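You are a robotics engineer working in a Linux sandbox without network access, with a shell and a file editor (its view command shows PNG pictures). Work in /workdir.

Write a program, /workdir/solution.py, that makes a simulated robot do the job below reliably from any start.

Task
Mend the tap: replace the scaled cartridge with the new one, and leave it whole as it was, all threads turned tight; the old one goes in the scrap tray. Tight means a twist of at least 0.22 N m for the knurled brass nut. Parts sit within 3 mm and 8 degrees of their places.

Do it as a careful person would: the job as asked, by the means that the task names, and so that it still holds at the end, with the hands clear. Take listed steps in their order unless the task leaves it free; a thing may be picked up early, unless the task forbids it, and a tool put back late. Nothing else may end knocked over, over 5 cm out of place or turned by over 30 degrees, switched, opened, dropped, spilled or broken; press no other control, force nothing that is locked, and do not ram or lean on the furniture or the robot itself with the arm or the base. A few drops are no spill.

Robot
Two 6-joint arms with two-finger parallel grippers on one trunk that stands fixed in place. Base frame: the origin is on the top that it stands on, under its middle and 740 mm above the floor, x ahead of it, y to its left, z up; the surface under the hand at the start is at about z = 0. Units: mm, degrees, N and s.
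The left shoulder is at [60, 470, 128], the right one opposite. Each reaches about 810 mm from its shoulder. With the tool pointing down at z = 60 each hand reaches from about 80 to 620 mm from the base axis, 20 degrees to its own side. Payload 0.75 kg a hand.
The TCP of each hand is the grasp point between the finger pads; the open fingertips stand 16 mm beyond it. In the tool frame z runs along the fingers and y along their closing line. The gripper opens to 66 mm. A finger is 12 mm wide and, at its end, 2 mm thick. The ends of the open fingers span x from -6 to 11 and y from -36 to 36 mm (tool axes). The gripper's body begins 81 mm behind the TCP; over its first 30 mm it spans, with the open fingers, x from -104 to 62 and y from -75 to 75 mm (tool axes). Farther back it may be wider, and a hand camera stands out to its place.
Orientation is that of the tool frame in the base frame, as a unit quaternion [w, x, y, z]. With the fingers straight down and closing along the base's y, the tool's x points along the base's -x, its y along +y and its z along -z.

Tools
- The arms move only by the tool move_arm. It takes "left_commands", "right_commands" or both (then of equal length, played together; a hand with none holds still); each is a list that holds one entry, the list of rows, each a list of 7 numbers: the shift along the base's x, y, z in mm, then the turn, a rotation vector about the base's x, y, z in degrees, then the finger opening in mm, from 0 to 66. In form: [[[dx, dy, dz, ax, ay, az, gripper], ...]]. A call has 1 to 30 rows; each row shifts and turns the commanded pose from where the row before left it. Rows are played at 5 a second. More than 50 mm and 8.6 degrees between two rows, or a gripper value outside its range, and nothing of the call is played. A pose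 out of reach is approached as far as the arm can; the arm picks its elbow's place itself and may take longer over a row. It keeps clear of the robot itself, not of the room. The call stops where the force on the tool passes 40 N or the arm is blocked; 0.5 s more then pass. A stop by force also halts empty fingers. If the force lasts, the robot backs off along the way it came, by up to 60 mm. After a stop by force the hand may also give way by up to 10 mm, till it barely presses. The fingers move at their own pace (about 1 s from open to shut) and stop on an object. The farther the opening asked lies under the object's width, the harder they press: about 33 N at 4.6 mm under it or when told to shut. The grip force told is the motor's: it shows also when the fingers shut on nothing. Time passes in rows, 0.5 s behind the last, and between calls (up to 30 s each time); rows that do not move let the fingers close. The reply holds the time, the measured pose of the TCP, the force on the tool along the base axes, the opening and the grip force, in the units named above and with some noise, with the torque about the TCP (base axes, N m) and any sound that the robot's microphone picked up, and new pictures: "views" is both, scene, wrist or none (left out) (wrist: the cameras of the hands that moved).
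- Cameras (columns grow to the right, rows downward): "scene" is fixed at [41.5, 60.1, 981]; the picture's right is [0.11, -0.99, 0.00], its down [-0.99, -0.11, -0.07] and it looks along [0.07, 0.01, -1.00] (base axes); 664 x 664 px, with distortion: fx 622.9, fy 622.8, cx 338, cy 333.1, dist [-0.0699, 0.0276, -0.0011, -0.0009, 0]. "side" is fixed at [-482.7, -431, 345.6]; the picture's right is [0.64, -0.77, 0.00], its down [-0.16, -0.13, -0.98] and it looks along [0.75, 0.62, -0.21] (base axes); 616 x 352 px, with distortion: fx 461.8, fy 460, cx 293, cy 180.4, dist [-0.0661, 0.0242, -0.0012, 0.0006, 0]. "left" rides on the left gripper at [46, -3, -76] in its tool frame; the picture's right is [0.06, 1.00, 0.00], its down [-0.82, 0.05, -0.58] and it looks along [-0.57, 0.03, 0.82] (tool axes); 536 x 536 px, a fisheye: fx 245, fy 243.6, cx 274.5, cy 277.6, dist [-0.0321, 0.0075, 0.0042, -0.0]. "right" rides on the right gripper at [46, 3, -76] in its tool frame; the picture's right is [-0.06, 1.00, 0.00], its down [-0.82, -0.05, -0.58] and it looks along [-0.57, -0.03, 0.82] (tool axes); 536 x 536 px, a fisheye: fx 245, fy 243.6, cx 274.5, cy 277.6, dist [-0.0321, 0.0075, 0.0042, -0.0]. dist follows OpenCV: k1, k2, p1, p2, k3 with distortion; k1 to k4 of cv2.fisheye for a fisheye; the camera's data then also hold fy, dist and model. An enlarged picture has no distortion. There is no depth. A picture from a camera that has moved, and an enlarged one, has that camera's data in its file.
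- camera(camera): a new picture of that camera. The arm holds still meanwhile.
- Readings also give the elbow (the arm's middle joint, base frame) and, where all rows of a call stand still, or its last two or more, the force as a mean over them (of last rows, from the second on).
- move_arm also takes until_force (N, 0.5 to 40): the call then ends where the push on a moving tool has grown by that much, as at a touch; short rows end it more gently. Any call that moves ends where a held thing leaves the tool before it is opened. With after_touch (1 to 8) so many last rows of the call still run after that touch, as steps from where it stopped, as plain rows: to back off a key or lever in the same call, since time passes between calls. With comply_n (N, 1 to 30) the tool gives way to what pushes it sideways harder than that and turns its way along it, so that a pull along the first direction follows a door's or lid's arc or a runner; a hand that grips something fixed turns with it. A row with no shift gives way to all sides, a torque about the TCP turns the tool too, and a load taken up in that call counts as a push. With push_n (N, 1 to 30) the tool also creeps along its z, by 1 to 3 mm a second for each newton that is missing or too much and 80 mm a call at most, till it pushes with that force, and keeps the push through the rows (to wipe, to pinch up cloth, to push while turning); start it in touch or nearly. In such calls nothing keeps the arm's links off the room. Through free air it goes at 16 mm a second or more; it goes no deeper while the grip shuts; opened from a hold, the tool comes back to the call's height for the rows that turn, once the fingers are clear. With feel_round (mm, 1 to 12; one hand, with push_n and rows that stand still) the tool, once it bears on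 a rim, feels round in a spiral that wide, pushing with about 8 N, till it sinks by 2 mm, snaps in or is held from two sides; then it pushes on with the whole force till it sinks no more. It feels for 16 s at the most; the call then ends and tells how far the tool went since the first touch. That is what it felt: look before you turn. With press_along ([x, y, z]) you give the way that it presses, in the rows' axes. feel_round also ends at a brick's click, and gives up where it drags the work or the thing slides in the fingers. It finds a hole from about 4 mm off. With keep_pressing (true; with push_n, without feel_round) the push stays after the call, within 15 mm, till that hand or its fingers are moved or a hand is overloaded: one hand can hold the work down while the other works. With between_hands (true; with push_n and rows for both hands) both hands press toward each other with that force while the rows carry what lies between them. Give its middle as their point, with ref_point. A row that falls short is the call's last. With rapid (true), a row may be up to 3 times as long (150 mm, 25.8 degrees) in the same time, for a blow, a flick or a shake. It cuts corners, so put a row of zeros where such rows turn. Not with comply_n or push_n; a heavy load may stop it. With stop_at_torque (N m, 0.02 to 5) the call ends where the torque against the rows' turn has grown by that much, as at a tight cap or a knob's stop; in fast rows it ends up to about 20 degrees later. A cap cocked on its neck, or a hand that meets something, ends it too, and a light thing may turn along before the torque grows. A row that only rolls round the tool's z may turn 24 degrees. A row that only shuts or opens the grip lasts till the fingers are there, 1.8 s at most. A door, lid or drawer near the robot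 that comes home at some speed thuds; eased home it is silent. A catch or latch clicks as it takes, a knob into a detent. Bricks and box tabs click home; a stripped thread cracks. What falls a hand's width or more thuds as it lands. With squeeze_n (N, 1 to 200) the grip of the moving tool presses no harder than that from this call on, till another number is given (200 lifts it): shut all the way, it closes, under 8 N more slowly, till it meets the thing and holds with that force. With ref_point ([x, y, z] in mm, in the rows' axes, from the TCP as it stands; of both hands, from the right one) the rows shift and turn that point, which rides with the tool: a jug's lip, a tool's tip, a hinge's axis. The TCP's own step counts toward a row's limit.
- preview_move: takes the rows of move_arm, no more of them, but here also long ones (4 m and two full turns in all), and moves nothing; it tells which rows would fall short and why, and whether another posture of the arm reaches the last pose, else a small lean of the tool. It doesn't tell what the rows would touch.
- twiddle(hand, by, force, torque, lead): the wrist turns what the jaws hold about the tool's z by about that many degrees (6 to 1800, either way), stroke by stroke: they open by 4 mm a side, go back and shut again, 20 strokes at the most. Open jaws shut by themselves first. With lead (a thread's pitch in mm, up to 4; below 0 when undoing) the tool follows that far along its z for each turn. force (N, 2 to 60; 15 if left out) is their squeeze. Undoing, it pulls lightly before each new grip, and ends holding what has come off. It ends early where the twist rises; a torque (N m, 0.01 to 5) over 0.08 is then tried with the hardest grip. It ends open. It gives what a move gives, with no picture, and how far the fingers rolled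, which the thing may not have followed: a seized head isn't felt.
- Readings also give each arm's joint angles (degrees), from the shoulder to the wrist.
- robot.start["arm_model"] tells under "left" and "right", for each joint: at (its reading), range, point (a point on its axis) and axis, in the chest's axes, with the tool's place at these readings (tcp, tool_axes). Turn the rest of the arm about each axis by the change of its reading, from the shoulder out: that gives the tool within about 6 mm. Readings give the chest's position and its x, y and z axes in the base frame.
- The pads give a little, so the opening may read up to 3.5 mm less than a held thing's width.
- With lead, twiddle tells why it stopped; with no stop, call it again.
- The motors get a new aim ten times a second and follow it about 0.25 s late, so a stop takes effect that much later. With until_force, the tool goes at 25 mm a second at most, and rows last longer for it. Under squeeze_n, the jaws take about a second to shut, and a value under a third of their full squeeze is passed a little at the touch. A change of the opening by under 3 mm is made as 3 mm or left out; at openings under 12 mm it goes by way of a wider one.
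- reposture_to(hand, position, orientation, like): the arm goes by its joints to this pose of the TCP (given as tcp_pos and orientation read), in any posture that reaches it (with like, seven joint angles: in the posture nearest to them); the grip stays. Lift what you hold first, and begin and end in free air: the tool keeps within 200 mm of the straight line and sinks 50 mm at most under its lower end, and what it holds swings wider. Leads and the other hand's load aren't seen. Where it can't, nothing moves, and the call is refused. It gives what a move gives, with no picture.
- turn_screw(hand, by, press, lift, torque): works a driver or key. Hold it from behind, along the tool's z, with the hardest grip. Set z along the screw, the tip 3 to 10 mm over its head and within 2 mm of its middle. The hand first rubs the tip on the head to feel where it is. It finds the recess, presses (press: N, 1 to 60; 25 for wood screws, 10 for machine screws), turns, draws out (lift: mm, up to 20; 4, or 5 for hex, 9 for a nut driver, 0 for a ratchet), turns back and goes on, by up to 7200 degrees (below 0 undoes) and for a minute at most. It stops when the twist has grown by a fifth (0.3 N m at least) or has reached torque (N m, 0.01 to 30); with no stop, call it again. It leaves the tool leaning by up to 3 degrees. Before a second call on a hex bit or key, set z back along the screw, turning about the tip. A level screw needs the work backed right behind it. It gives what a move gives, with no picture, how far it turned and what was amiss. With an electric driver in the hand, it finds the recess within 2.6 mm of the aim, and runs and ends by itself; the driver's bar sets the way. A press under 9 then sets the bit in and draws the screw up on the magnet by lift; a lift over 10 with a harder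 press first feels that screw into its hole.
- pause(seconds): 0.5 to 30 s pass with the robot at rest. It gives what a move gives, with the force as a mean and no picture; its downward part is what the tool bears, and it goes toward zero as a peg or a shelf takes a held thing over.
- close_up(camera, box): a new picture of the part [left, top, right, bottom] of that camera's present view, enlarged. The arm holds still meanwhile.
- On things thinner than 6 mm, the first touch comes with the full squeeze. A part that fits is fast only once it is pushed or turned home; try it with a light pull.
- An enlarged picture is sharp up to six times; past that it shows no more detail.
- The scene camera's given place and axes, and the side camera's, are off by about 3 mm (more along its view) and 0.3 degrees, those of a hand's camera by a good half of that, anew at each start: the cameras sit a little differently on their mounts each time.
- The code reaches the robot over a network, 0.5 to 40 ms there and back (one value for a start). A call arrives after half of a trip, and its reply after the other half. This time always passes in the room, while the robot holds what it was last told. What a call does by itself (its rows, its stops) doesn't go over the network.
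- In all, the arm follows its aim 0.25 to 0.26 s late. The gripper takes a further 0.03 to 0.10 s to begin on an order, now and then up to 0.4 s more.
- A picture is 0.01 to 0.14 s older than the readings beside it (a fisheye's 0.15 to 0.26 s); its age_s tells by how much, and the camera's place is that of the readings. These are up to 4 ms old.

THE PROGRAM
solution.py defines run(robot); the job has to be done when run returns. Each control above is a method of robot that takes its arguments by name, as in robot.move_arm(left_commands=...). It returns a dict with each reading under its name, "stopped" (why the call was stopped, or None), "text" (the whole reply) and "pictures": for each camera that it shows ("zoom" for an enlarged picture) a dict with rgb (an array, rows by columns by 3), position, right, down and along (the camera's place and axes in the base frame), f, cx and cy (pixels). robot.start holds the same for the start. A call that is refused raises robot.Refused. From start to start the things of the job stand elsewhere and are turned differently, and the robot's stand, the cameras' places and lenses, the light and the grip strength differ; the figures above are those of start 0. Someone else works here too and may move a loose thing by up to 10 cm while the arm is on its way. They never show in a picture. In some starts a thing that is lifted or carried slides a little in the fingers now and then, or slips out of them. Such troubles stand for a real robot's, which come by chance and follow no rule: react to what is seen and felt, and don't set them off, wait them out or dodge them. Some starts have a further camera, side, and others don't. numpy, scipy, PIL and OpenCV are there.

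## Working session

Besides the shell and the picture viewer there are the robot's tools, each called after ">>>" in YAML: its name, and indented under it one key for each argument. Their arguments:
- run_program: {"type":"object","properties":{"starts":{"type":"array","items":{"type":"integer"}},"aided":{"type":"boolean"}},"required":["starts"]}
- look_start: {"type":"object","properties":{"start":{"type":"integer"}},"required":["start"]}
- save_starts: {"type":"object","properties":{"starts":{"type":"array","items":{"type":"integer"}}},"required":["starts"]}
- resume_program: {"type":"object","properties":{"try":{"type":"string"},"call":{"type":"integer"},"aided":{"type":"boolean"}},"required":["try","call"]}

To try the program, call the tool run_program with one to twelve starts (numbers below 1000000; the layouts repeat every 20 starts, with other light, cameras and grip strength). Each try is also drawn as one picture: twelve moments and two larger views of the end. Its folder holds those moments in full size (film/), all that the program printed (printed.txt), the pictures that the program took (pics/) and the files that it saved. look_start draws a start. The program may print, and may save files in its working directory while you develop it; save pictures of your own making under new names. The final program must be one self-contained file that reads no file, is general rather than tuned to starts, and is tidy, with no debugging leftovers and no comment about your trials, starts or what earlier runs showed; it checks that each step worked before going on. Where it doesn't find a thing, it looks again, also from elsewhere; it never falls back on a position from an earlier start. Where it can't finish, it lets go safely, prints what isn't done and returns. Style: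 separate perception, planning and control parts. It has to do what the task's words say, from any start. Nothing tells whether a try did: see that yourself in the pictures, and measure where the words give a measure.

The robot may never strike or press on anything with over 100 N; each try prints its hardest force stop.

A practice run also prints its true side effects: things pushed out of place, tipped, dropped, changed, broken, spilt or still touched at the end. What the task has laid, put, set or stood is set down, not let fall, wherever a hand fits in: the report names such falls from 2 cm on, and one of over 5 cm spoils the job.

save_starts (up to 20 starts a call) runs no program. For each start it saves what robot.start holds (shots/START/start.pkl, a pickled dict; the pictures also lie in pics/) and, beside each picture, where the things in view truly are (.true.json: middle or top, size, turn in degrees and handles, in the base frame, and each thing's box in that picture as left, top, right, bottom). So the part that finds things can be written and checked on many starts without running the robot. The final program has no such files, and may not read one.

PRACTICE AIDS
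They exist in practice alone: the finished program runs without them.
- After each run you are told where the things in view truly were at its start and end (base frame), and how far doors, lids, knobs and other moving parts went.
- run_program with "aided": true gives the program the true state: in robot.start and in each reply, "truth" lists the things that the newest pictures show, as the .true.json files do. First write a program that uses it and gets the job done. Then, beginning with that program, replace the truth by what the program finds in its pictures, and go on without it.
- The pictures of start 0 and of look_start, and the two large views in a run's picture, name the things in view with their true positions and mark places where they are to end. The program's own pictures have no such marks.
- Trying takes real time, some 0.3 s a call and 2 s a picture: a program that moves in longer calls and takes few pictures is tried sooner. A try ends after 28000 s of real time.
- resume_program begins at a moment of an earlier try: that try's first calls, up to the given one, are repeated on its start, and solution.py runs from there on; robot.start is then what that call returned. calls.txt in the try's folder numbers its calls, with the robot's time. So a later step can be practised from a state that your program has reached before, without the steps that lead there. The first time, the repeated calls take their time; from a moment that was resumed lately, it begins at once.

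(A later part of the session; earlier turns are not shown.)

```bash
cd /workdir; cut -c1-200 runs/024_start4/log.txt | head -150
```

```text
find the things
   #0 t6 search leaflet (radial,330) s0.94 [350. 254.   0.] y-84.0 t0.0 true [439.0, 258.0] z0.0 y-83.0 t0
   #1 t6 search tap (radial,420) s0.75 [224.  52.   0.] y-0.0 t0.0
   #2 t6 search scrap tray (radial,420) s0.98 [ 216.7 -267.7    0. ] y88.0 t0.0 true [211.0, -273.0] z0.0 y-92.0 t0
   #3 t6 search new cartridge (radial,420) s0.82 [283.6 -42.    0. ] y-0.0 t0.0 true [280.0, -47.0] z0.0 y-145.0 t0
   #4 t14 match FINGERS s0.93 [ 1.5 -1.5  1.5] y0.1 t0.0 d[ 1.5 -1.5  1.5 -0.  -0.   0.1]
   #5 t14 search tap (fisheye,80) s0.62 [216.  68.   0.] y-0.0 t0.0
   #6 t14 match BOARD s0.84 [218.3  64.1  -1.9] y1.6 t4.1 d[ 2.3 -3.9 -1.9  3.   2.7  1.6]
   #7 t14 match tap s0.72 [218.4  63.5  -4. ] y1.4 t2.8 d[ 0.2 -0.7 -2.  -1.7 -0.2 -0.2]
   cal [ 1.4 -0.4  0.6 -1.8 -2.3 -0.3] [ 1.3  2.2 -0.3] [-0. -0.  0.] [226.   50.9   0. ] y-0.2 t0.0 res [-0.  0.  0.] 0.0
   #8 t16 match tap s0.74 [226.   51.   -0.9] y-0.2 t0.5 d[-0.   0.1 -0.9  0.5  0.1  0.1]
   cal [ 1.3 -0.2  0.4 -1.7 -2.5 -0.5] [ 1.3  2.2 -0.3] [-0. -0.  0.] [226.9  48.4   0. ] y-0.3 t0.0 res [-0.1  0.4  0.2] 0.4
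   #9 t20 match tap s0.80 [224.4  48.    1.2] y-0.2 t0.4 d[-2.5 -0.4  1.2 -0.3 -0.3  0.1]
   cal [ 0.9  0.1  0.1 -1.6 -2.4 -1.1] [ 1.3  2.2 -0.3] [-0.6  0.  -0. ] [226.7  48.    0. ] y-0.5 t0.0 res [ 0.4 -0.2 -0.2] 1.1
   #10 t25 match tap s0.82 [227.4  48.5   0.5] y-0.5 t0.3 d[ 0.7  0.5  0.5 -0.1 -0.3  0.1]
   cal [ 0.9  0.2  0.1 -1.5 -2.3 -1.1] [ 1.3  2.2 -0.3] [-0.4 -0.  -0.1] [226.4  48.6   0. ] y-0.4 t0.0 res [ 0.1 -0.2 -0.3] 1.3
take off the lever
   #11 t27 match lever s0.73 [226.4  48.8 116.9] y-0.7 t0.3 d[-0.1  0.2 -0.1 -0.3 -0.1 -0.3] true [221.0, 82.0] z117.0 y-180.0 t0
    c19 settle x2 [225.8  48.9 186.8] y-91 o61.0 M0.05 miss [ 0.6 -0.1  1.1 -0.2 -0.3 -0.1]
    c21 settle x1 [226.6  49.3 134.8] y-91 o61.0 M-0.00 miss [-0.3 -0.5  0.1  0.5  0.2  0.3]
    c22 set_fingers[0.0] x1 [225.2  49.1 134. ] y-91 o36.5 M0.01
    c23 t35.1 !! None / pop {}
   #12 t35 search scrap tray (radial,130) s0.98 [ 216.7 -267.7    0. ] y88.0 t0.0 true [211.0, -273.0] z0.0 y-92.0 t0
   #13 t35 search new cartridge (radial,130) s0.78 [282.2 -40.6   0. ] y-0.0 t0.0 true [280.0, -47.0] z0.0 y-145.0 t0
   #14 t39 match lever s0.81 [109.4 163.7  29.1] y-10.1 t0.6 d[-0.3  0.5  1.1  0.4  0.2 -0.4] true [108.0, 197.0] z28.0 y172.0 t0
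    c28 touch_down x1 [108.4 169.6  34. ] y-100 o34.7 M-0.00 under [108.2 170.2  17.1]
    c30 set_fingers[56.6] x1 [108.6 172.   34.4] y-100 o56.9 M0.03 under [108.3 172.8  17.5]
   #15 t45 search lever (None,25) s0.86 [105.3 158.7   0. ] y-12.0 t0.0 true [107.0, 193.0] z0.0 y170.0 t0
   #16 t45 match lever s0.65 [107.1 160.2   0.5] y-11.4 t0.2 d[ 1.4  1.8  0.5 -0.2  0.1  0.6] true [107.0, 193.0] z0.0 y170.0 t0
take off the dome cover
   #17 t48 match dome cover s0.81 [226.2  48.7  57.9] y-0.4 t0.1 d[-0.2  0.2 -0.1  0.1  0.1 -0. ] true [221.0, 50.0] z58.0 y-180.0 t0
    c35 settle x1 [224.4  50.  166.8] y-71 o65.9 M0.06 miss [ 1.8 -1.3  1.2 -0.4  0.1  0.2]
    c39 settle x3 [226.7  47.8 100.9] y-70 o65.9 M0.01 miss [-0.4  0.9 -1.  -0.6 -0.2  0.1]
    c40 set_fingers[0.0] x1 [225.8  47.2 100.6] y-70 o52.7 M0.09
    c41 t58.5 !! None / pop {}
   #18 t58 search scrap tray (radial,130) s0.98 [ 216.7 -267.7    0. ] y88.0 t0.0 true [211.0, -273.0] z0.0 y-92.0 t0
   #19 t58 search new cartridge (radial,130) s0.78 [283.6 -42.    0. ] y-0.0 t0.0 true [280.0, -47.0] z0.0 y-145.0 t0
   #20 t63 match dome cover s0.81 [246.  270.1  32.7] y20.1 t2.1 d[-0.7  1.2 -0.2 -0.7 -0.3  0. ] true [239.0, 272.0] z32.0 y-159.0 t2
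    c46 touch_down x1 [244.5 268.9  43.6] y-50 o52.7 M-0.08 under [242.8 270.1   1.5]
    c48 set_fingers[71.8] x1 [243.5 270.2  43.6] y-50 o65.7 M-0.03 under [241.6 271.6   1.5]
   #21 t69 search dome cover (None,25) s0.73 [241.4 274.3   0. ] y-0.0 t0.0 true [235.0, 273.0] z0.0 y-160.0 t0
   #22 t69 match dome cover s0.84 [242.2 272.2  -0.4] y20.2 t0.0 d[ 0.  -2.3 -0.4  0.   0.   0. ] true [235.0, 273.0] z0.0 y-160.0 t0
take off the nut
   #23 t74 match nut s0.83 [226.3  48.1  72.8] y-0.4 t0.3 d[-0.1 -0.4  0.8 -0.1 -0.2 -0. ] true [221.0, 50.0] z72.0 y-180.0 t0
    c53 settle x1 [226.5  46.8 167.7] y-159 o65.7 M-0.02 miss [-0.2  1.3  0.3 -0.1  0.1  0.2]
    c55 settle x1 [226.1  48.7  99.9] y-158 o65.7 M0.03 miss [ 0.3 -0.6 -0.1  0.5 -0.2 -0.3]
    c56 set_fingers[0.0] x1 [225.7  49.3  99.1] y-158 o46.3 M0.11
    c57 roll[-180.0] x1 [223.   47.7  98.7] y21 o45.5 M-0.04 under [222.5  48.4  71.7]
    c58 set_fingers[57.4] x1 [226.1  49.3  98.3] y21 o57.4 M-0.02 under [225.7  49.9  71.3]
    c59 roll[179.9] x1 [226.5  51.6  94.8] y-158 o57.4 M0.03 under [225.7  53.1  67.9]
    c63 settle x4 [225.8  49.3 103.3] y-159 o57.4 M-0.05 miss [ 0.7 -0.7 -2.3  0.   0.3  0.5]
    c64 set_fingers[0.0] x1 [225.3  49.3 104. ] y-159 o45.4 M-0.04 under [225.3  49.3  77. ]
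    c65 roll[-180.0] x1 [225.1  48.6 104.3] y21 o45.7 M-0.09 under [224.6  50.2  77.3]
    c66 set_fingers[57.4] x1 [225.5  47.4 105.9] y21 o57.8 M-0.07 under [224.9  49.   78.9]
    c67 roll[179.5] x1 [229.1  49.5 105.7] y-157 o57.8 M0.03 under [228.1  52.4  78.9]
    c69 settle x2 [226.8  48.1 102.1] y-159 o57.8 M-0.03 miss [-0.3  0.5 -1.1  0.4  0.   0.5]
    c70 set_fingers[0.0] x1 [225.9  49.8 102.3] y-159 o45.4 M-0.05 under [225.9  49.8  75.3]
    c71 roll[-180.0] x1 [224.3  48.2 103.9] y21 o45.5 M-0.09 under [223.8  49.5  76.9]
    c72 set_fingers[57.4] x1 [225.1  51.2 105.5] y22 o57.6 M-0.05 under [224.5  52.8  78.5]
    c73 roll[180.0] x1 [229.8  52.5 106.8] y-157 o57.6 M0.03 under [228.6  55.4  80. ]
    c75 settle x2 [226.4  49.2 100.7] y-158 o57.6 M-0.06 miss [ 0.1 -0.6  0.3  0.3  0.2 -0.1]
    c76 set_fingers[0.0] x1 [226.3  50.  101. ] y-158 o45.4 M-0.11 under [226.4  49.9  74. ]
    c77 roll[-180.0] x1 [223.9  48.3 102.2] y21 o45.5 M-0.10 under [223.6  49.5  75.3]
    c78 set_fingers[57.4] x1 [225.8  51.9 104. ] y22 o57.6 M-0.05 under [225.3  53.5  77.1]
    c79 roll[180.3] x1 [230.5  52.8 106.2] y-157 o57.6 M0.04 under [229.4  55.7  79.4]
    c81 settle x2 [225.7  48.7 100.5] y-159 o57.6 M-0.06 miss [ 0.7 -0.1  0.5 -0.4  0.1  0.2]
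    c82 set_fingers[0.0] x1 [225.8  49.4 100.4] y-159 o45.4 M-0.07 under [225.8  49.6  73.4]
    c83 roll[-180.0] x1 [224.6  48.5 102.5] y21 o45.7 M-0.09 under [224.3  49.9  75.5]
    c84 set_fingers[57.4] x1 [224.6  52.2 103.3] y22 o57.8 M-0.01 under [224.   54.1  76.3]
    c85 roll[180.0] x1 [229.1  53.3 106.5] y-157 o57.8 M0.04 under [228.   56.4  79.7]
    c87 settle x2 [225.5  48.3 100.7] y-159 o57.8 M-0.02 miss [0.9 0.3 0.3 0.3 0.1 0.6]
    c88 set_fingers[0.0] x1 [225.4  49.3 101. ] y-159 o45.4 M-0.05 under [225.3  49.3  74. ]
    c89 roll[-180.0] x1 [225.   48.6 102.6] y21 o45.7 M-0.07 under [224.6  50.   75.6]
    c92 set_fingers[57.4] x1 [225.2  49.  103.8] y21 o57.8 M-0.06 under [224.6  50.7  76.8]
    c93 roll[179.9] x1 [229.4  50.  111.5] y-157 o57.8 M0.00 under [228.   53.2  84.8]
    c98 settle x5 [226.4  48.3 102.6] y-159 o57.8 M0.03 miss [-0.   0.3 -1.6  0.3  0.2  0.1]
    c99 set_fingers[0.0] x1 [226.1  49.5 102.3] y-158 o45.4 M0.09 under [226.1  49.5  75.3]
    c100 roll[-180.0] x1 [224.2  48.5 104.1] y21 o45.4 M-0.05 under [223.9  49.3  77.1]
   #24 t147 search scrap tray (radial,130) s0.98 [ 216.7 -267.7    0. ] y88.0 t0.0 true [211.0, -273.0] z0.0 y-92.0 t0
   #25 t147 search new cartridge (radial,130) s0.73 [283.6 -42.    0. ] y-0.0 t0.0 true [280.0, -47.0] z0.0 y-145.0 t0
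   #26 t151 match nut s0.88 [140.2 -58.   22.9] y168.1 t0.8 d[-1.2 -0.2  1.7 -0.2  0.6  0. ] true [137.0, -57.0] z21.0 y-21.0 t1
    c108 touch_down x2 [137.9 -60.   27.4] y10 o45.4 M0.03 under [138.8 -60.5   2. ]
    c110 set_fingers[65.4] x1 [137.8 -58.5  27.3] y10 o65.3 M0.04 under [138.7 -58.7   1.9]
   #27 t158 search nut (None,25) s0.98 [137.4 -59.1   0. ] y-0.0 t0.0 true [136.0, -59.0] z0.0 y-21.0 t0
   #28 t158 match nut s0.79 [139.  -59.1   2.1] y168.0 t0.3 d[-1.5 -0.3  2.1  0.2 -0.2 -0. ] true [136.0, -59.0] z0.0 y-21.0 t0
take off the ring
   #29 t163 match ring s0.86 [226.9  48.5  89.1] y-0.4 t0.1 d[ 0.4 -0.1 -0.9 -0.   0.1  0. ] true [221.0, 50.0] z90.0 y-179.0 t0
    c115 settle x1 [225.3  50.4 168.4] y-71 o57.4 M-0.06 miss [ 1.6 -1.9 -0.4 -0.  -0.3  0.2]
    c117 settle x1 [227.1  48.3 107.3] y-71 o57.4 M-0.06 miss [-0.2  0.2  0.3  0.1  0.3  0.3]
    c118 set_fingers[0.0] x1 [226.3  48.4 106. ] y-71 o33.8 M-0.03
   #30 t170 search scrap tray (radial,130) s0.98 [ 216.7 -267.7    0. ] y88.0 t0.0 true [211.0, -273.0] z0.0 y-92.0 t0
   #31 t170 search new cartridge (radial,130) s0.81 [283.6 -42.    0. ] y-0.0 t0.0 true [280.0, -47.0] z0.0 y-145.0 t0
   #32 t176 match ring s0.49 [ 40.7 193.2  43. ] y10.1 t2.8 d[-0.6  1.2  3.1 -1.   0.6  0. ] true [35.0, 194.0] z42.0 y-171.0 t2
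  the ring does not lie in the fingers as it should
Stopped: stop. Not done: take off the ring; put the scaled cartridge into the scrap tray; fit the new cartridge; fit the ring; fit the nut; fit the dome cover; fit the lever; move the hands clear.
```

```bash
cd /workdir; ls; wc -l src/*; cat build.py; cat src/a_head.py src/c1_shapes.py src/c2_things.py
```

```text
build.py
dev
mont.py
pics
runs
shots
solution.py
src
start0
view
  114 src/a_head.py
  181 src/c1_shapes.py
  116 src/c2_things.py
  215 src/d1_view.py
   15 src/d2_lug.py
   97 src/e1_arm.py
  181 src/e2_bench.py
  161 src/f1_hand.py
  423 src/g_job.py
 1503 total
import sys,glob
s=''.join(open(f).read() for f in sorted(glob.glob('/workdir/src/*.py'))).rstrip('\n')+'\n'
open('/workdir/dev/sol.py','w').write(s)
for t in sys.argv[1:]: s+='\n\n'+open(f'/workdir/dev/{t}.py').read()
open('/workdir/solution.py','w').write(s)
"""Mend the tap.

The lever, the dome cover, the nut and the ring are taken off and stood on the table, the scaled
cartridge is set into the scrap tray, the new one is put in with its lug in the slot, and the
other parts go back in reverse order.

Lengths are in mm and angles in degrees. A pose is a 4 x 4 matrix.
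"""
from dataclasses import dataclass, field
from functools import cached_property, partial

import cv2
import numpy as np
from scipy.optimize import least_squares
from scipy.spatial.transform import Rotation


class Mishap(Exception):
    """A step did not work out; it may be tried again."""


class GiveUp(Exception):
    """The job cannot be finished."""


# ======================================================================================
# Geometry
# ======================================================================================

DOWN = np.diag([-1.0, 1.0, -1.0, 1.0])  # the tool with its fingers straight down, at yaw 0
STILL = np.zeros(6)  # neither a shift nor a turn


def pose(position=(0, 0, 0), turn=(0, 0, 0)):
    """The pose with this position and this rotation vector."""
    matrix = np.eye(4)
    matrix[:3, :3] = cv2.Rodrigues(np.radians(np.asarray(turn, float)))[0]
    matrix[:3, 3] = position
    return matrix


def upright(x=0.0, y=0.0, z=0.0, yaw=0.0):
    return pose((x, y, z), (0, 0, yaw))


def inverse(matrix):
    return np.linalg.inv(matrix)


def carry(matrix, points):
    """Points given in the frame `matrix`, in the frame that it is given in."""
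    return np.asarray(points, float) @ matrix[:3, :3].T + matrix[:3, 3]


def turn_of(matrix):
    return Rotation.from_matrix(matrix[:3, :3]).as_rotvec(degrees=True)


def six(matrix):
    """Position and rotation vector in one array."""
    return np.r_[matrix[:3, 3], turn_of(matrix)]


def from_six(values):
    return pose(values[:3], values[3:])


def step_between(start, end):
    """The shift and the turn, both in base axes, that lead from one pose to the other."""
    return np.r_[end[:3, 3] - start[:3, 3], turn_of(end[:3, :3] @ start[:3, :3].T)]


def stepped(start, step):
    end = pose(turn=step[3:]) @ start
    end[:3, 3] = start[:3, 3] + step[:3]
    return end


def yaw_of(matrix):
    """The heading of a frame, upright or pointing down, taken from its y axis."""
    return np.degrees(np.arctan2(-matrix[0, 1], matrix[1, 1]))


def tilt_of(matrix):
    return np.degrees(np.arccos(np.clip(matrix[2, 2], -1, 1)))


def levelled(matrix):
    return upright(*matrix[:3, 3], yaw_of(matrix))


def wrap(angle, period=360.0):
    return (angle + period / 2) % period - period / 2


def circle(count):
    """Unit vectors evenly spread round the z axis."""
    angle = np.linspace(0, 2 * np.pi, count, endpoint=False)
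    return np.c_[np.cos(angle), np.sin(angle), np.zeros(count)]


def spread(*deviations):
    """The covariance of independent errors of these sizes."""
    return np.diag(np.square(np.array(deviations, float)))


def frame(position, axes):
    """The pose whose x, y and z axes are the rows of `axes`, made exactly square."""
    left, _, right = np.linalg.svd(np.array(axes, float).T)
    matrix = pose(position)
    matrix[:3, :3] = left @ right
    return matrix


# ======================================================================================
# What the things look like
# ======================================================================================

# How an edge shows: by any contrast, or by what lies inside it being warmer, bluer, redder or
# darker than what lies outside.
ANY, WARM, BLUE, RED, DARK = range(5)
TINTS = np.array([[0, 0, 0], [1, -0.3, -0.7], [-0.8, -0.2, 1], [1, -0.8, -0.2], [0, 0, 0]])


@dataclass
class Rim:
    """A level circle. Like all edges it is traced as points, tangents and outward directions.

    With `drop` it tops a wall of that height, whose foot is the outline where it faces the eye.
    """
    radius: float
    z: float
    cue: int = ANY
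    drop: float = 0.0
    hole: bool = False
    centre: tuple = (0, 0)
    count: int = 60

    def trace(self, eye):
        radial = circle(self.count)
        points = radial * self.radius + [*self.centre, self.z]
        out = -radial if self.hole else radial
        points[((eye - points) * out).sum(axis=1) > 0, 2] -= self.drop
        return points, np.cross([0, 0, 1], radial), out


@dataclass
class Wall:
    """The two sides of a standing cylinder, as the eye sees them."""
    radius: float
    low: float
    high: float
    cue: int = ANY
    count: int = 10

    def trace(self, eye):
        half = np.arccos(min(self.radius / np.hypot(*eye[:2]), 1))
        angle = np.repeat(np.arctan2(eye[1], eye[0]) + np.array([-half, half]), self.count)
        out = np.c_[np.cos(angle), np.sin(angle), np.zeros_like(angle)]
        points = out * self.radius
        points[:, 2] = np.tile(np.linspace(self.low, self.high, self.count), 2)
        return points, np.tile([0.0, 0, 1], (len(out), 1)), out


@dataclass
class Line:
    """A straight edge; `drop` is as for a rim."""
    start: tuple
    end: tuple
    out: tuple
    cue: int = ANY
    count: int = 12
    drop: float = 0.0

    def trace(self, eye):
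        points = np.linspace(self.start, self.end, self.count, dtype=float)
        if (eye - points[0]) @ self.out > 0:
            points[:, 2] -= self.drop
        along = points[-1] - points[0]
        along /= np.linalg.norm(along)
        return points, np.tile(along, (self.count, 1)), np.tile(self.out, (self.count, 1))


def rectangle(half_x, half_y, z, cue, count, drop=0.0, share=0.92):
    """The middle parts of the four sides of a level rectangle."""
    x, y = share * half_x, share * half_y
    return [line for s in (-1, 1) for line in (
        Line((s * half_x, -y, z), (s * half_x, y, z), (s, 0, 0), cue, count, drop),
        Line((-x, s * half_y, z), (x, s * half_y, z), (0, s, 0), cue, count, drop))]


def lathe(heights, radii, bore=None):
    """The test whether points lie well inside a turned body with this profile."""
    def inside(points):
        radius, z = np.hypot(points[..., 0], points[..., 1]), points[..., 2]
        solid = (radius < np.interp(z, heights, radii, -1, -1) - 0.5) & (z < heights[-1] - 0.4)
        return solid if bore is None else solid & (radius > np.interp(z, heights, bore) + 0.5)
    return inside


def bar(half_width, near, far, middle, slope, half_height):
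    """The test whether points lie inside a bar that rises along y."""
    def inside(points):
        x, y, z = np.moveaxis(points, -1, 0)
        return ((np.abs(x) < half_width) & (y > near) & (y < far)
                & (np.abs(z - middle - slope * y) < half_height))
    return inside


@dataclass
class Shape:
    """Edges that show in pictures, and the solids that may hide them."""
    edges: list
    solids: list = field(default_factory=list)

    def outline(self, eye, hiders=()):
        """Points, tangents, outward directions and cues of the edges that the eye can see.

        `hiders` are other shapes, each with the pose that leads from this frame into its own.
        """
        traces = [edge.trace(eye) for edge in self.edges]
        points, tangents, outward = (np.concatenate(column) for column in zip(*traces))
        cues = np.repeat([edge.cue for edge in self.edges], [len(trace[0]) for trace in traces])
        length = np.linalg.norm(eye - points, axis=1)
        depths = np.r_[np.arange(0.6, 10, 0.6), np.arange(10, 200, 2.0)]
        rays = points + (eye - points) * np.minimum(depths[:, None] / length, 1)[..., None]
        seen = np.ones(len(points), bool)
        for shape, into in [(self, np.eye(4)), *hiders]:
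            local = carry(into, rays)
            for inside in shape.solids:
                seen &= ~inside(local).any(axis=0)
        return points[seen], tangents[seen], outward[seen], cues[seen]


@dataclass
class Patch:
    """A level region that speaks for a thing (or, with a weight below 0, against it) by colour."""
    z: float
    colours: str
    weight: float
    region: callable


def annulus(inner, outer):
    return lambda x, y: (np.hypot(x, y) >= inner) & (np.hypot(x, y) < outer)


def box(half_x, near, far):
    return lambda x, y: (np.abs(x) < half_x) & (y > near) & (y < far)


def without(region, *holes):
    return lambda x, y: region(x, y) & ~np.any([hole(x, y) for hole in holes], axis=0)


@dataclass
class Block:
    """Room that a thing takes up: a rounded rectangle in plan, and its height."""
    top: float
    radius: float = 0.0
    half_width: float = 0.0
    near: float = 0.0
    far: float = 0.0

    def distance(self, x, y):
        beyond = np.maximum(np.maximum(self.near - y, y - self.far), 0)
        return np.hypot(np.maximum(np.abs(x) - self.half_width, 0), beyond) - self.radius


@dataclass(eq=False)
class Thing:
    """A thing on the bench. Its frame stands upright in the middle of its underside."""
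    name: str
    blocks: list
    extent: float = 0.0  # its patches lie within this distance of its middle
    patches: list = ()
    yaws: range = (0,)  # the headings that its patches tell apart


@dataclass(eq=False)
class Part(Thing):
    """A part of the tap. Turned as the tap is, it has its handle along +y or its lug along -y."""
    shape: Shape = None
    seat: float = 0.0  # height of its underside when it is in place
    proud: float = 0.0  # how far above that it rests until it is pressed or screwed home
    entry: float = 0.0  # how far above that it may first touch the tap on its way in
    grip: float = 0.0  # height of the TCP over its underside when it is held
    width: float = 0.0  # the opening of the fingers on it
    grip_yaws: tuple = ()  # how the tool may be turned against it; any way if there are none

    @property
    def height(self):
        return max(block.top for block in self.blocks)


TRUNK = Thing("trunk", [Block(60, radius=50), Block(120, radius=38),
                        Block(800, radius=22, near=15, far=170)])
TRUNK_PLACE = upright(yaw=90)

LEAFLET = Thing(
    "leaflet", [Block(min(2 * (depth + 20), 265), half_width=210, near=depth, far=195)
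                for depth in range(0, 140, 20)],
    extent=260, yaws=range(-150, -29, 3),
    patches=[Patch(15, "white", 0.5, box(205, 0, 20)), Patch(70, "white", 0.5, box(205, 25, 45)),
             Patch(0, "white", -0.6, box(205, -30, -5)),
             Patch(40, "white", -0.4, without(box(245, 5, 35), box(215, 0, 40)))])

TRAY = Thing(
    "scrap tray", [Block(30, half_width=75, near=-55, far=55)], extent=110, yaws=range(0, 180, 4),
    patches=[Patch(28, "red", 1, box(74, -54, 54)),
             Patch(25, "red", -1, without(box(88, -68, 68), box(77, -57, 57)))])

TAP = Thing(
    "tap", [Block(12, half_width=45, near=-60, far=60), Block(80, radius=29),
            Block(80, radius=17, far=110)],
    extent=120, yaws=range(-180, 180, 6),
    patches=[Patch(8, "wood beige", 0.75, without(box(44, -59, 59), annulus(0, 30), box(17, 0, 60))),
             Patch(8, "wood beige", -0.6, without(box(58, -73, 73), box(47, -62, 62))),
             Patch(68, "grey", 0.25, box(9, 65, 115))])

BOARD = Shape(rectangle(45, 60, 7.6, WARM, count=30, drop=7.2),
              [lathe([8, 58, 58.1, 80], [27, 27, 21, 21]), bar(17, 0, 125, 38, 0.2, 16)])

LEVER = Part(
    "lever", [Block(28, radius=20), Block(37, radius=11, far=74)], extent=86,
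    yaws=range(-180, 180, 8),
    patches=[Patch(28, "grey", 0.6, annulus(0, 15)), Patch(32, "grey", 0.4, box(7, 20, 78)),
             Patch(28, "grey", -1, without(box(30, -30, 75), annulus(0, 21), box(15, 0, 80)))],
    shape=Shape([Rim(16, 27.8), Rim(20, 2, count=40)]
                + [Line((s * 10, 24, 22), (s * 9, 78, 31), (s, 0, 0), count=20) for s in (-1, 1)],
                [lathe([0, 22, 27.8], [20, 20, 16]), bar(9, 12, 84, 18, 0.17, 4)]),
    seat=117, proud=2, entry=17, grip=18, width=36.6, grip_yaws=(90, -90))

DOME = Part(
    "dome cover", [Block(58, radius=27)], extent=42,
    patches=[Patch(53, "grey", 1, annulus(15, 25)), Patch(48, "grey", -1, annulus(31, 41))],
    shape=Shape([Rim(27.2, 47.9), Rim(17.6, 58), Rim(13.5, 58, hole=True),
                 Rim(27.1, 0.3, count=40), Wall(27.1, 5, 45)],
                [lathe([0, 47.9, 58], [27, 27, 17.6], [24, 24, 13.5])]),
    seat=58, proud=3, entry=46, grip=42, width=51.8)

NUT = Part(
    "nut", [Block(32, radius=23.5)], extent=42,
    patches=[Patch(32, "brass", 1, annulus(14, 22)), Patch(30, "brass", -0.5, annulus(0, 10)),
             Patch(30, "brass", -0.7, annulus(26, 36))],
    shape=Shape([Rim(21.9, 32), Rim(23.7, 29.9), Rim(12.9, 32, hole=True)],
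                [lathe([0, 29.9, 32], [23.5, 23.5, 21.9], [19, 19, 12.9])]),
    seat=72, proud=4, entry=26, grip=27, width=45.4)

RING = Part(
    "ring", [Block(8, radius=17.5)], extent=36,
    patches=[Patch(7, "red", 1, annulus(13, 17)), Patch(7, "red", -0.5, annulus(0, 10)),
             Patch(7, "red", -0.5, annulus(21, 28))],
    shape=Shape([Rim(17.6, 8, RED, drop=8), Rim(12.8, 8, RED, drop=8, hole=True)],
                [lathe([0, 8], [17.6, 17.6], [12.8, 12.8])]),
    seat=90, entry=18, grip=18.5, width=33.7)


def cartridge(name, colours, cue):
    stem = [Line((x, y, 62), (x, y, 83), (x, y, 0), count=8) for x in (-5, 5) for y in (-5, 5)]
    return Part(
        name, [Block(60, radius=18), Block(86, radius=7)], extent=42,
        patches=[Patch(42, colours, 0.4, annulus(9, 17)), Patch(14, colours, 0.4, annulus(9, 17)),
                 Patch(60, colours, 0.2, annulus(7, 12)), Patch(30, colours, -0.7, annulus(24, 36))],
        shape=Shape([Rim(17.5, 42, cue, drop=33), Rim(17.5, 0.5, count=40), Rim(12, 59),
                     Wall(17.5, 11, 40, cue), *stem, *rectangle(5, 5, 85, ANY, count=5, share=0.7)],
                    [lathe([0, 42, 42.1, 60], [17.5, 17.5, 12, 12]),
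                     lambda p: (np.abs(p - [0, 0, 72]) < [4.6, 4.6, 13]).all(axis=-1)]),
        seat=48, entry=32, grip=81, width=8, grip_yaws=(0, 90, 180, -90))


OLD_CARTRIDGE = cartridge("scaled cartridge", "beige wood grey", ANY)
NEW_CARTRIDGE = cartridge("new cartridge", "blue", BLUE)
COVERS = (LEVER, DOME, NUT, RING)  # what lies over the cartridge, from the outside in


def tap_shape(fitted):
    """The edges of the tap and its board while these parts are on it."""
    screws = [Rim(3.5, 11.2, centre=(x, y), count=10) for x in (-33, 33) for y in (-48, 48)]
    crown = [Rim(27.2, 105.9) if DOME in fitted else Rim(27, 58)]
    if LEVER in fitted:
        crown.append(Rim(16, 144.8))
    return Shape([*BOARD.edges, *screws, Rim(29, 11.7), *crown], BOARD.solids)


OPEN, SHUT = 66.0, 0.0

# The outline of the open fingers as a hand's camera sees it, in the tool frame.
FINGERS = Shape([line for s in (-1, 1) for line in (
    Line((9.1, s * 35.46, 14), (11.94, s * 41.47, 0), (1, 0, 1), DARK, count=16),
    Line((-2.5, s * 33, 15.4), (5, s * 33, 16.2), (0, -s, 0), DARK),
    Line((-1.7, s * 33, 13), (-6.1, s * 33, -12), (0, -s, 0), DARK, count=16))])


def finger_wedges(opening):
    """For each finger: three edges that enclose it in the picture, and a point between them."""
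    edges = np.array([[(13.5, 8, 0), (10, 0, 16)], [(9, -0.7, 17), (-4, -0.7, 17)],
                      [(-4, -0.7, 13), (-7, -0.7, -12)]])
    return [((edges + [0, opening / 2, 0]) * [1, s, 1], np.array([3, s * (opening / 2 + 4), 5]))
            for s in (-1, 1)]


def gripper_underside(opening):
    """Points of the gripper, in the tool frame, that have to stay over whatever is below."""
    fingers = [(x, s * (opening / 2 + y), 16 - rise) for rise in (0, 25, 50) for s in (-1, 1)
               for x in (-5 - 0.25 * rise, 9 + 0.2 * rise) for y in (0, 3 + 0.45 * rise)]
    body = [(x, y, -74) for x in np.linspace(-104, 64, 10) for y in np.linspace(-75, 75, 9)
            if abs(x) < 50 or abs(y) < 40]
    return np.array(fingers + body)
```

```bash
cd /workdir; cat src/d1_view.py src/d2_lug.py
```

```text
# ======================================================================================
# Perception
# ======================================================================================

# Colours as log(red / green) and log(blue / green), counted from those of the table top.
PALETTE = {"table": (0, 0), "grey": (0.2, 0.13), "beige": (0.36, -0.02), "wood": (0.48, -0.2),
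           "brass": (0.42, -0.6), "red": (1.05, 0.09), "blue": (-0.3, 0.6)}


class View:
    """A picture, and how points project into it."""

    def __init__(self, picture):
        self.rgb = picture["rgb"]
        self.pose = frame(picture["position"], [picture[k] for k in ("right", "down", "along")])
        self.focal = np.array([picture["f"], picture.get("fy", picture["f"])])
        self.centre = np.array([picture["cx"], picture["cy"]])
        self.lens, self.dist = picture.get("model"), picture.get("dist")
        self.size = np.array(self.rgb.shape[1::-1])
        self.table_colour = None
        self.blind = []  # wedges behind fingers, as inward normals of planes through the camera

    def pixels(self, local):
        """Where points that are given in the camera's frame show."""
        x, y, z = np.moveaxis(np.asarray(local, float), -1, 0)
        k = self.dist
        if self.lens == "fisheye":
            radius = np.hypot(x, y) + 1e-9
            angle = np.arctan2(radius, z)
            gain = angle * np.polyval([*k[::-1], 1], angle ** 2) / radius
            x, y = x * gain, y * gain
        else:
            x, y = x / np.maximum(z, 1e-3), y / np.maximum(z, 1e-3)
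            if self.lens:
                r2 = np.minimum(x * x + y * y, 2)
                gain = np.polyval([k[4], k[1], k[0], 1], r2)
                x, y = (x * gain + 2 * k[2] * x * y + k[3] * (r2 + 2 * x * x),
                        y * gain + 2 * k[3] * x * y + k[2] * (r2 + 2 * y * y))
        return np.stack([x, y], axis=-1) * self.focal + self.centre

    def shows(self, local):
        pixels = self.pixels(local)
        shown = (local[..., 2] > 10) & np.all((pixels > 3) & (pixels < self.size - 4), axis=-1)
        if self.lens == "fisheye":
            shown &= np.linalg.norm(pixels - self.centre, axis=-1) < self.size[0] / 2 - 8
        for normals in self.blind:
            shown &= np.any(local @ normals.T < 0, axis=-1)
        return shown

    def sample(self, image, points):
        """The values of an image where a grid of points shows; 0 where they do not."""
        local = carry(inverse(self.pose), points)
        pixels = np.where(self.shows(local)[..., None], self.pixels(local), -9)
        return cv2.remap(image, pixels.astype(np.float32), None, cv2.INTER_LINEAR)

    @cached_property
    def smooth(self):
        return cv2.GaussianBlur(self.rgb.astype(np.float32), (0, 0), 0.7)

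    @cached_property
    def chroma(self):
        """Each pixel's colour as in the palette, and the logarithm of its brightness."""
        red, green, blue = cv2.split(np.log(cv2.GaussianBlur(self.smooth, (0, 0), 0.8) + 6))
        return np.dstack([red - green, blue - green, green])

    @cached_property
    def shares(self):
        """For each colour of the palette, and for white, how much each pixel is of that colour."""
        chroma = self.chroma - self.table_colour
        distance = np.stack([np.square(chroma[..., :2] - colour).sum(axis=-1)
                             for colour in PALETTE.values()])
        weight = np.exp((distance.min(axis=0) - distance) / 0.012)
        shares = dict(zip(PALETTE, weight / weight.sum(axis=0)))
        shares["white"] = shares["grey"] * np.clip((chroma[..., 2] + 0.7) / 0.3, 0, 1)
        return shares

    def share(self, colours):
        return sum(self.shares[name] for name in colours.split()).astype(np.float32)


def level_grid(centre, reach, step, z):
    """A square grid of points; its rows run along x and its columns along y."""
    span = step * np.arange(-int(reach / step), int(reach / step) + 1)
    x, y = np.meshgrid(centre[0] + span, centre[1] + span, indexing="ij")
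    return np.stack([x, y, np.full_like(x, z, dtype=float)], axis=-1)


def table_colour(view):
    """The commonest colour where the view shows the table before the robot."""
    colours = view.sample(view.chroma, level_grid((100, 0), 330, 5, 0)).reshape(-1, 3)
    colours = colours[colours[:, 0] < -0.05]
    if not len(colours):
        raise GiveUp("a camera does not show the table")
    colour = np.median(colours, axis=0)
    for radius in (0.2, 0.1, 0.06):
        distance = np.linalg.norm((colours - colour)[:, :2], axis=1)
        colour = np.median(colours[distance <= max(radius, distance.min())], axis=0)
    return colour


def search(view, thing, centre, reach, floor=0.0, allowed=None):
    """Where, within `reach` of `centre`, the colours fit the thing best: a score and a pose."""
    step = thing.extent / 30
    inner = level_grid((0, 0), thing.extent, step, 0)[..., :2]
    grids = [level_grid(centre, reach + thing.extent, step, floor + p.z) for p in thing.patches]
    planes = [view.sample(view.share(p.colours), grid) for p, grid in zip(thing.patches, grids)]
    places = grids[0][..., :2]
    possible = np.linalg.norm(places - centre[:2], axis=-1) <= reach
    if allowed:
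        possible &= allowed(places)
    best = (-np.inf, None)
    for yaw in thing.yaws:
        x, y = np.moveaxis(inner @ upright(yaw=yaw)[:2, :2], -1, 0)
        score = np.where(possible, 0.0, -np.inf)
        for patch, plane in zip(thing.patches, planes):
            mask = patch.region(x, y).astype(np.float32)
            score += cv2.filter2D(plane, -1, mask * (patch.weight / mask.sum()))
        peak = np.unravel_index(score.argmax(), score.shape)
        if score[peak] > best[0]:
            best = (score[peak], upright(*places[peak], floor, yaw))
    return best


@dataclass
class Match:
    """A shape fitted to a view: its pose, how sharply that is known, and how well edges agree."""
    pose: np.ndarray
    information: np.ndarray
    support: float


def edges_across(view, pixels, normals, cues, reach):
    """The four clearest edges across each outline point: their offsets and their strengths."""
    limit = int(reach.max()) + 4
    offsets = np.arange(-limit, limit + 0.1, 0.5)
    across = pixels[:, None] + offsets[:, None] * normals[:, None]
    sideways = normals[:, None, ::-1] * [-1, 1]
    profile = np.mean([cv2.remap(view.smooth, (across + k * sideways).astype(np.float32), None,
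                                 cv2.INTER_LINEAR, borderMode=cv2.BORDER_REPLICATE)
                       for k in (-1.5, 0, 1.5)], axis=0)
    light = profile.mean(axis=-1) + 12
    fall = (profile[:, :-4] - profile[:, 4:]) / cv2.blur(light, (13, 1))[:, 2:-2, None]
    dimming = fall.mean(axis=-1)
    contrast = np.sqrt(dimming ** 2 + 6 * np.square(fall - dimming[..., None]).sum(axis=-1))
    tint = (profile / light[..., None] * TINTS[cues][:, None]).sum(axis=-1)
    response = np.select([cues[:, None] == ANY, cues[:, None] == DARK], [contrast, -dimming],
                         tint[:, :-4] - tint[:, 4:]).clip(0)
    before, here, after = response[:, :-2], response[:, 1:-1], response[:, 2:]
    offsets = offsets[3:-3]
    height = here * ((here > before) & (here >= after) & (np.abs(offsets) <= reach[:, None]))
    exact = offsets + 0.25 * np.clip((before - after) / (before - 2 * here + after - 1e-9), -1, 1)
    clearest = np.argsort(-height, axis=1)[:, :4]
    exact, height = (np.take_along_axis(values, clearest, axis=1) for values in (exact, height))
    return exact, height ** 2 / (height ** 2 + 0.07 ** 2)


def measure_outline(view, shape, placed, covariance, hiders, least_reach):
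    """How the outline's points move with the pose, and the edges found across each of them."""
    to_camera = inverse(view.pose) @ placed
    hiders = [(other, inverse(where) @ placed) for other, where in hiders]
    traced = shape.outline(inverse(to_camera)[:3, 3], hiders)
    shown = view.shows(carry(to_camera, traced[0]))
    if shown.sum() < 15:
        return None
    points, tangents, outward, cues = (column[shown] for column in traced)
    pixels = view.pixels(carry(to_camera, points))

    def image_of(direction):
        return (view.pixels(carry(to_camera, points + 0.01 * direction)) - pixels) / 0.01

    normals = image_of(tangents)[:, ::-1] * [-1, 1]
    normals /= np.linalg.norm(normals, axis=1, keepdims=True) + 1e-12
    normals[(image_of(outward) * normals).sum(axis=1) < 0] *= -1
    by_shift = np.stack([(image_of(axis) * normals).sum(axis=1) for axis in np.eye(3)], axis=1)
    jacobian = np.c_[by_shift, np.radians(np.cross(points, by_shift))]
    reach = np.clip(2.5 * np.sqrt((jacobian @ covariance * jacobian).sum(axis=1)), least_reach, 30)
    return jacobian, *edges_across(view, pixels, normals, cues, reach)


def agree(jacobian, offsets, strengths, so_far, prior, changes, widths):
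    """Draw each trial change of pose to the edges near it; give the best, with its quality."""
    def likelihood(width):
        miss = offsets - (changes @ jacobian.T)[..., None]
        return strengths * np.exp(-0.5 * np.square(miss / width))

    for width in widths:
        near = likelihood(width)
        weight = near / (near.sum(axis=-1, keepdims=True) + 0.15) / max(width, 1) ** 2
        information = (jacobian.T * weight.sum(axis=-1)[:, None]) @ jacobian
        pull = (weight * offsets).sum(axis=-1) @ jacobian - prior @ so_far
        changes = np.linalg.solve(information + prior, pull[..., None])[..., 0]
    support = likelihood(widths[-1]).max(axis=-1)
    total = changes + so_far
    best = np.argmax(support.sum(axis=1) - (total @ prior * total).sum(axis=1))
    return changes[best], information[best], support[best].mean()


def match(view, shape, guess, covariance, hiders=()):
    """Fit a shape to the edges in a view, from a guess of its pose that is this uncertain."""
    prior, placed = np.linalg.inv(covariance), guess
    random = np.random.default_rng(0)
    for trials, least_reach, widths in ((60, 4, (6, 5, 4, 3, 3, 2, 2, 1.5, 1.5, 1, 1)),
                                        (10, 4, (2, 2, 1.5, 1, 1, 0.8, 0.8)),
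                                        (0, 2.5, (1, 1, 0.8, 0.8, 0.8))):
        measured = measure_outline(view, shape, placed, covariance, hiders, least_reach)
        if measured is None:
            return Match(guess, np.zeros((6, 6)), 0.0)
        changes = np.vstack([np.zeros(6), random.multivariate_normal(STILL, covariance, trials)])
        change, information, support = agree(*measured, six(inverse(guess) @ placed), prior,
                                             changes, widths)
        placed = placed @ from_six(change)
        covariance = np.linalg.inv(information / 25 + prior)
    return Match(placed, information, support)


def find_lug(view, placed):
    """The cartridge's heading from its white lug, and how clearly that shows (0 to 1)."""
    out = circle(120)
    facing = out @ (inverse(placed) @ view.pose)[:3, 3] > -5
    profile = np.array([(18.2, 32), (19.2, 32), (20, 32), (20.3, 29), (20.3, 26)])
    points = out[:, None] * profile[:, :1] + profile[:, 1:] * [0, 0, 1]
    white = view.sample(view.share("grey"), carry(placed, points)).mean(axis=1) * facing

    def around(steps):
        return np.mean([np.roll(white, step) for step in steps], axis=0)

    score = around(range(-2, 3)) - around((-7, -6, -5, 5, 6, 7))
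    return wrap(yaw_of(placed) + 3 * score.argmax() + 90), score.max()
```

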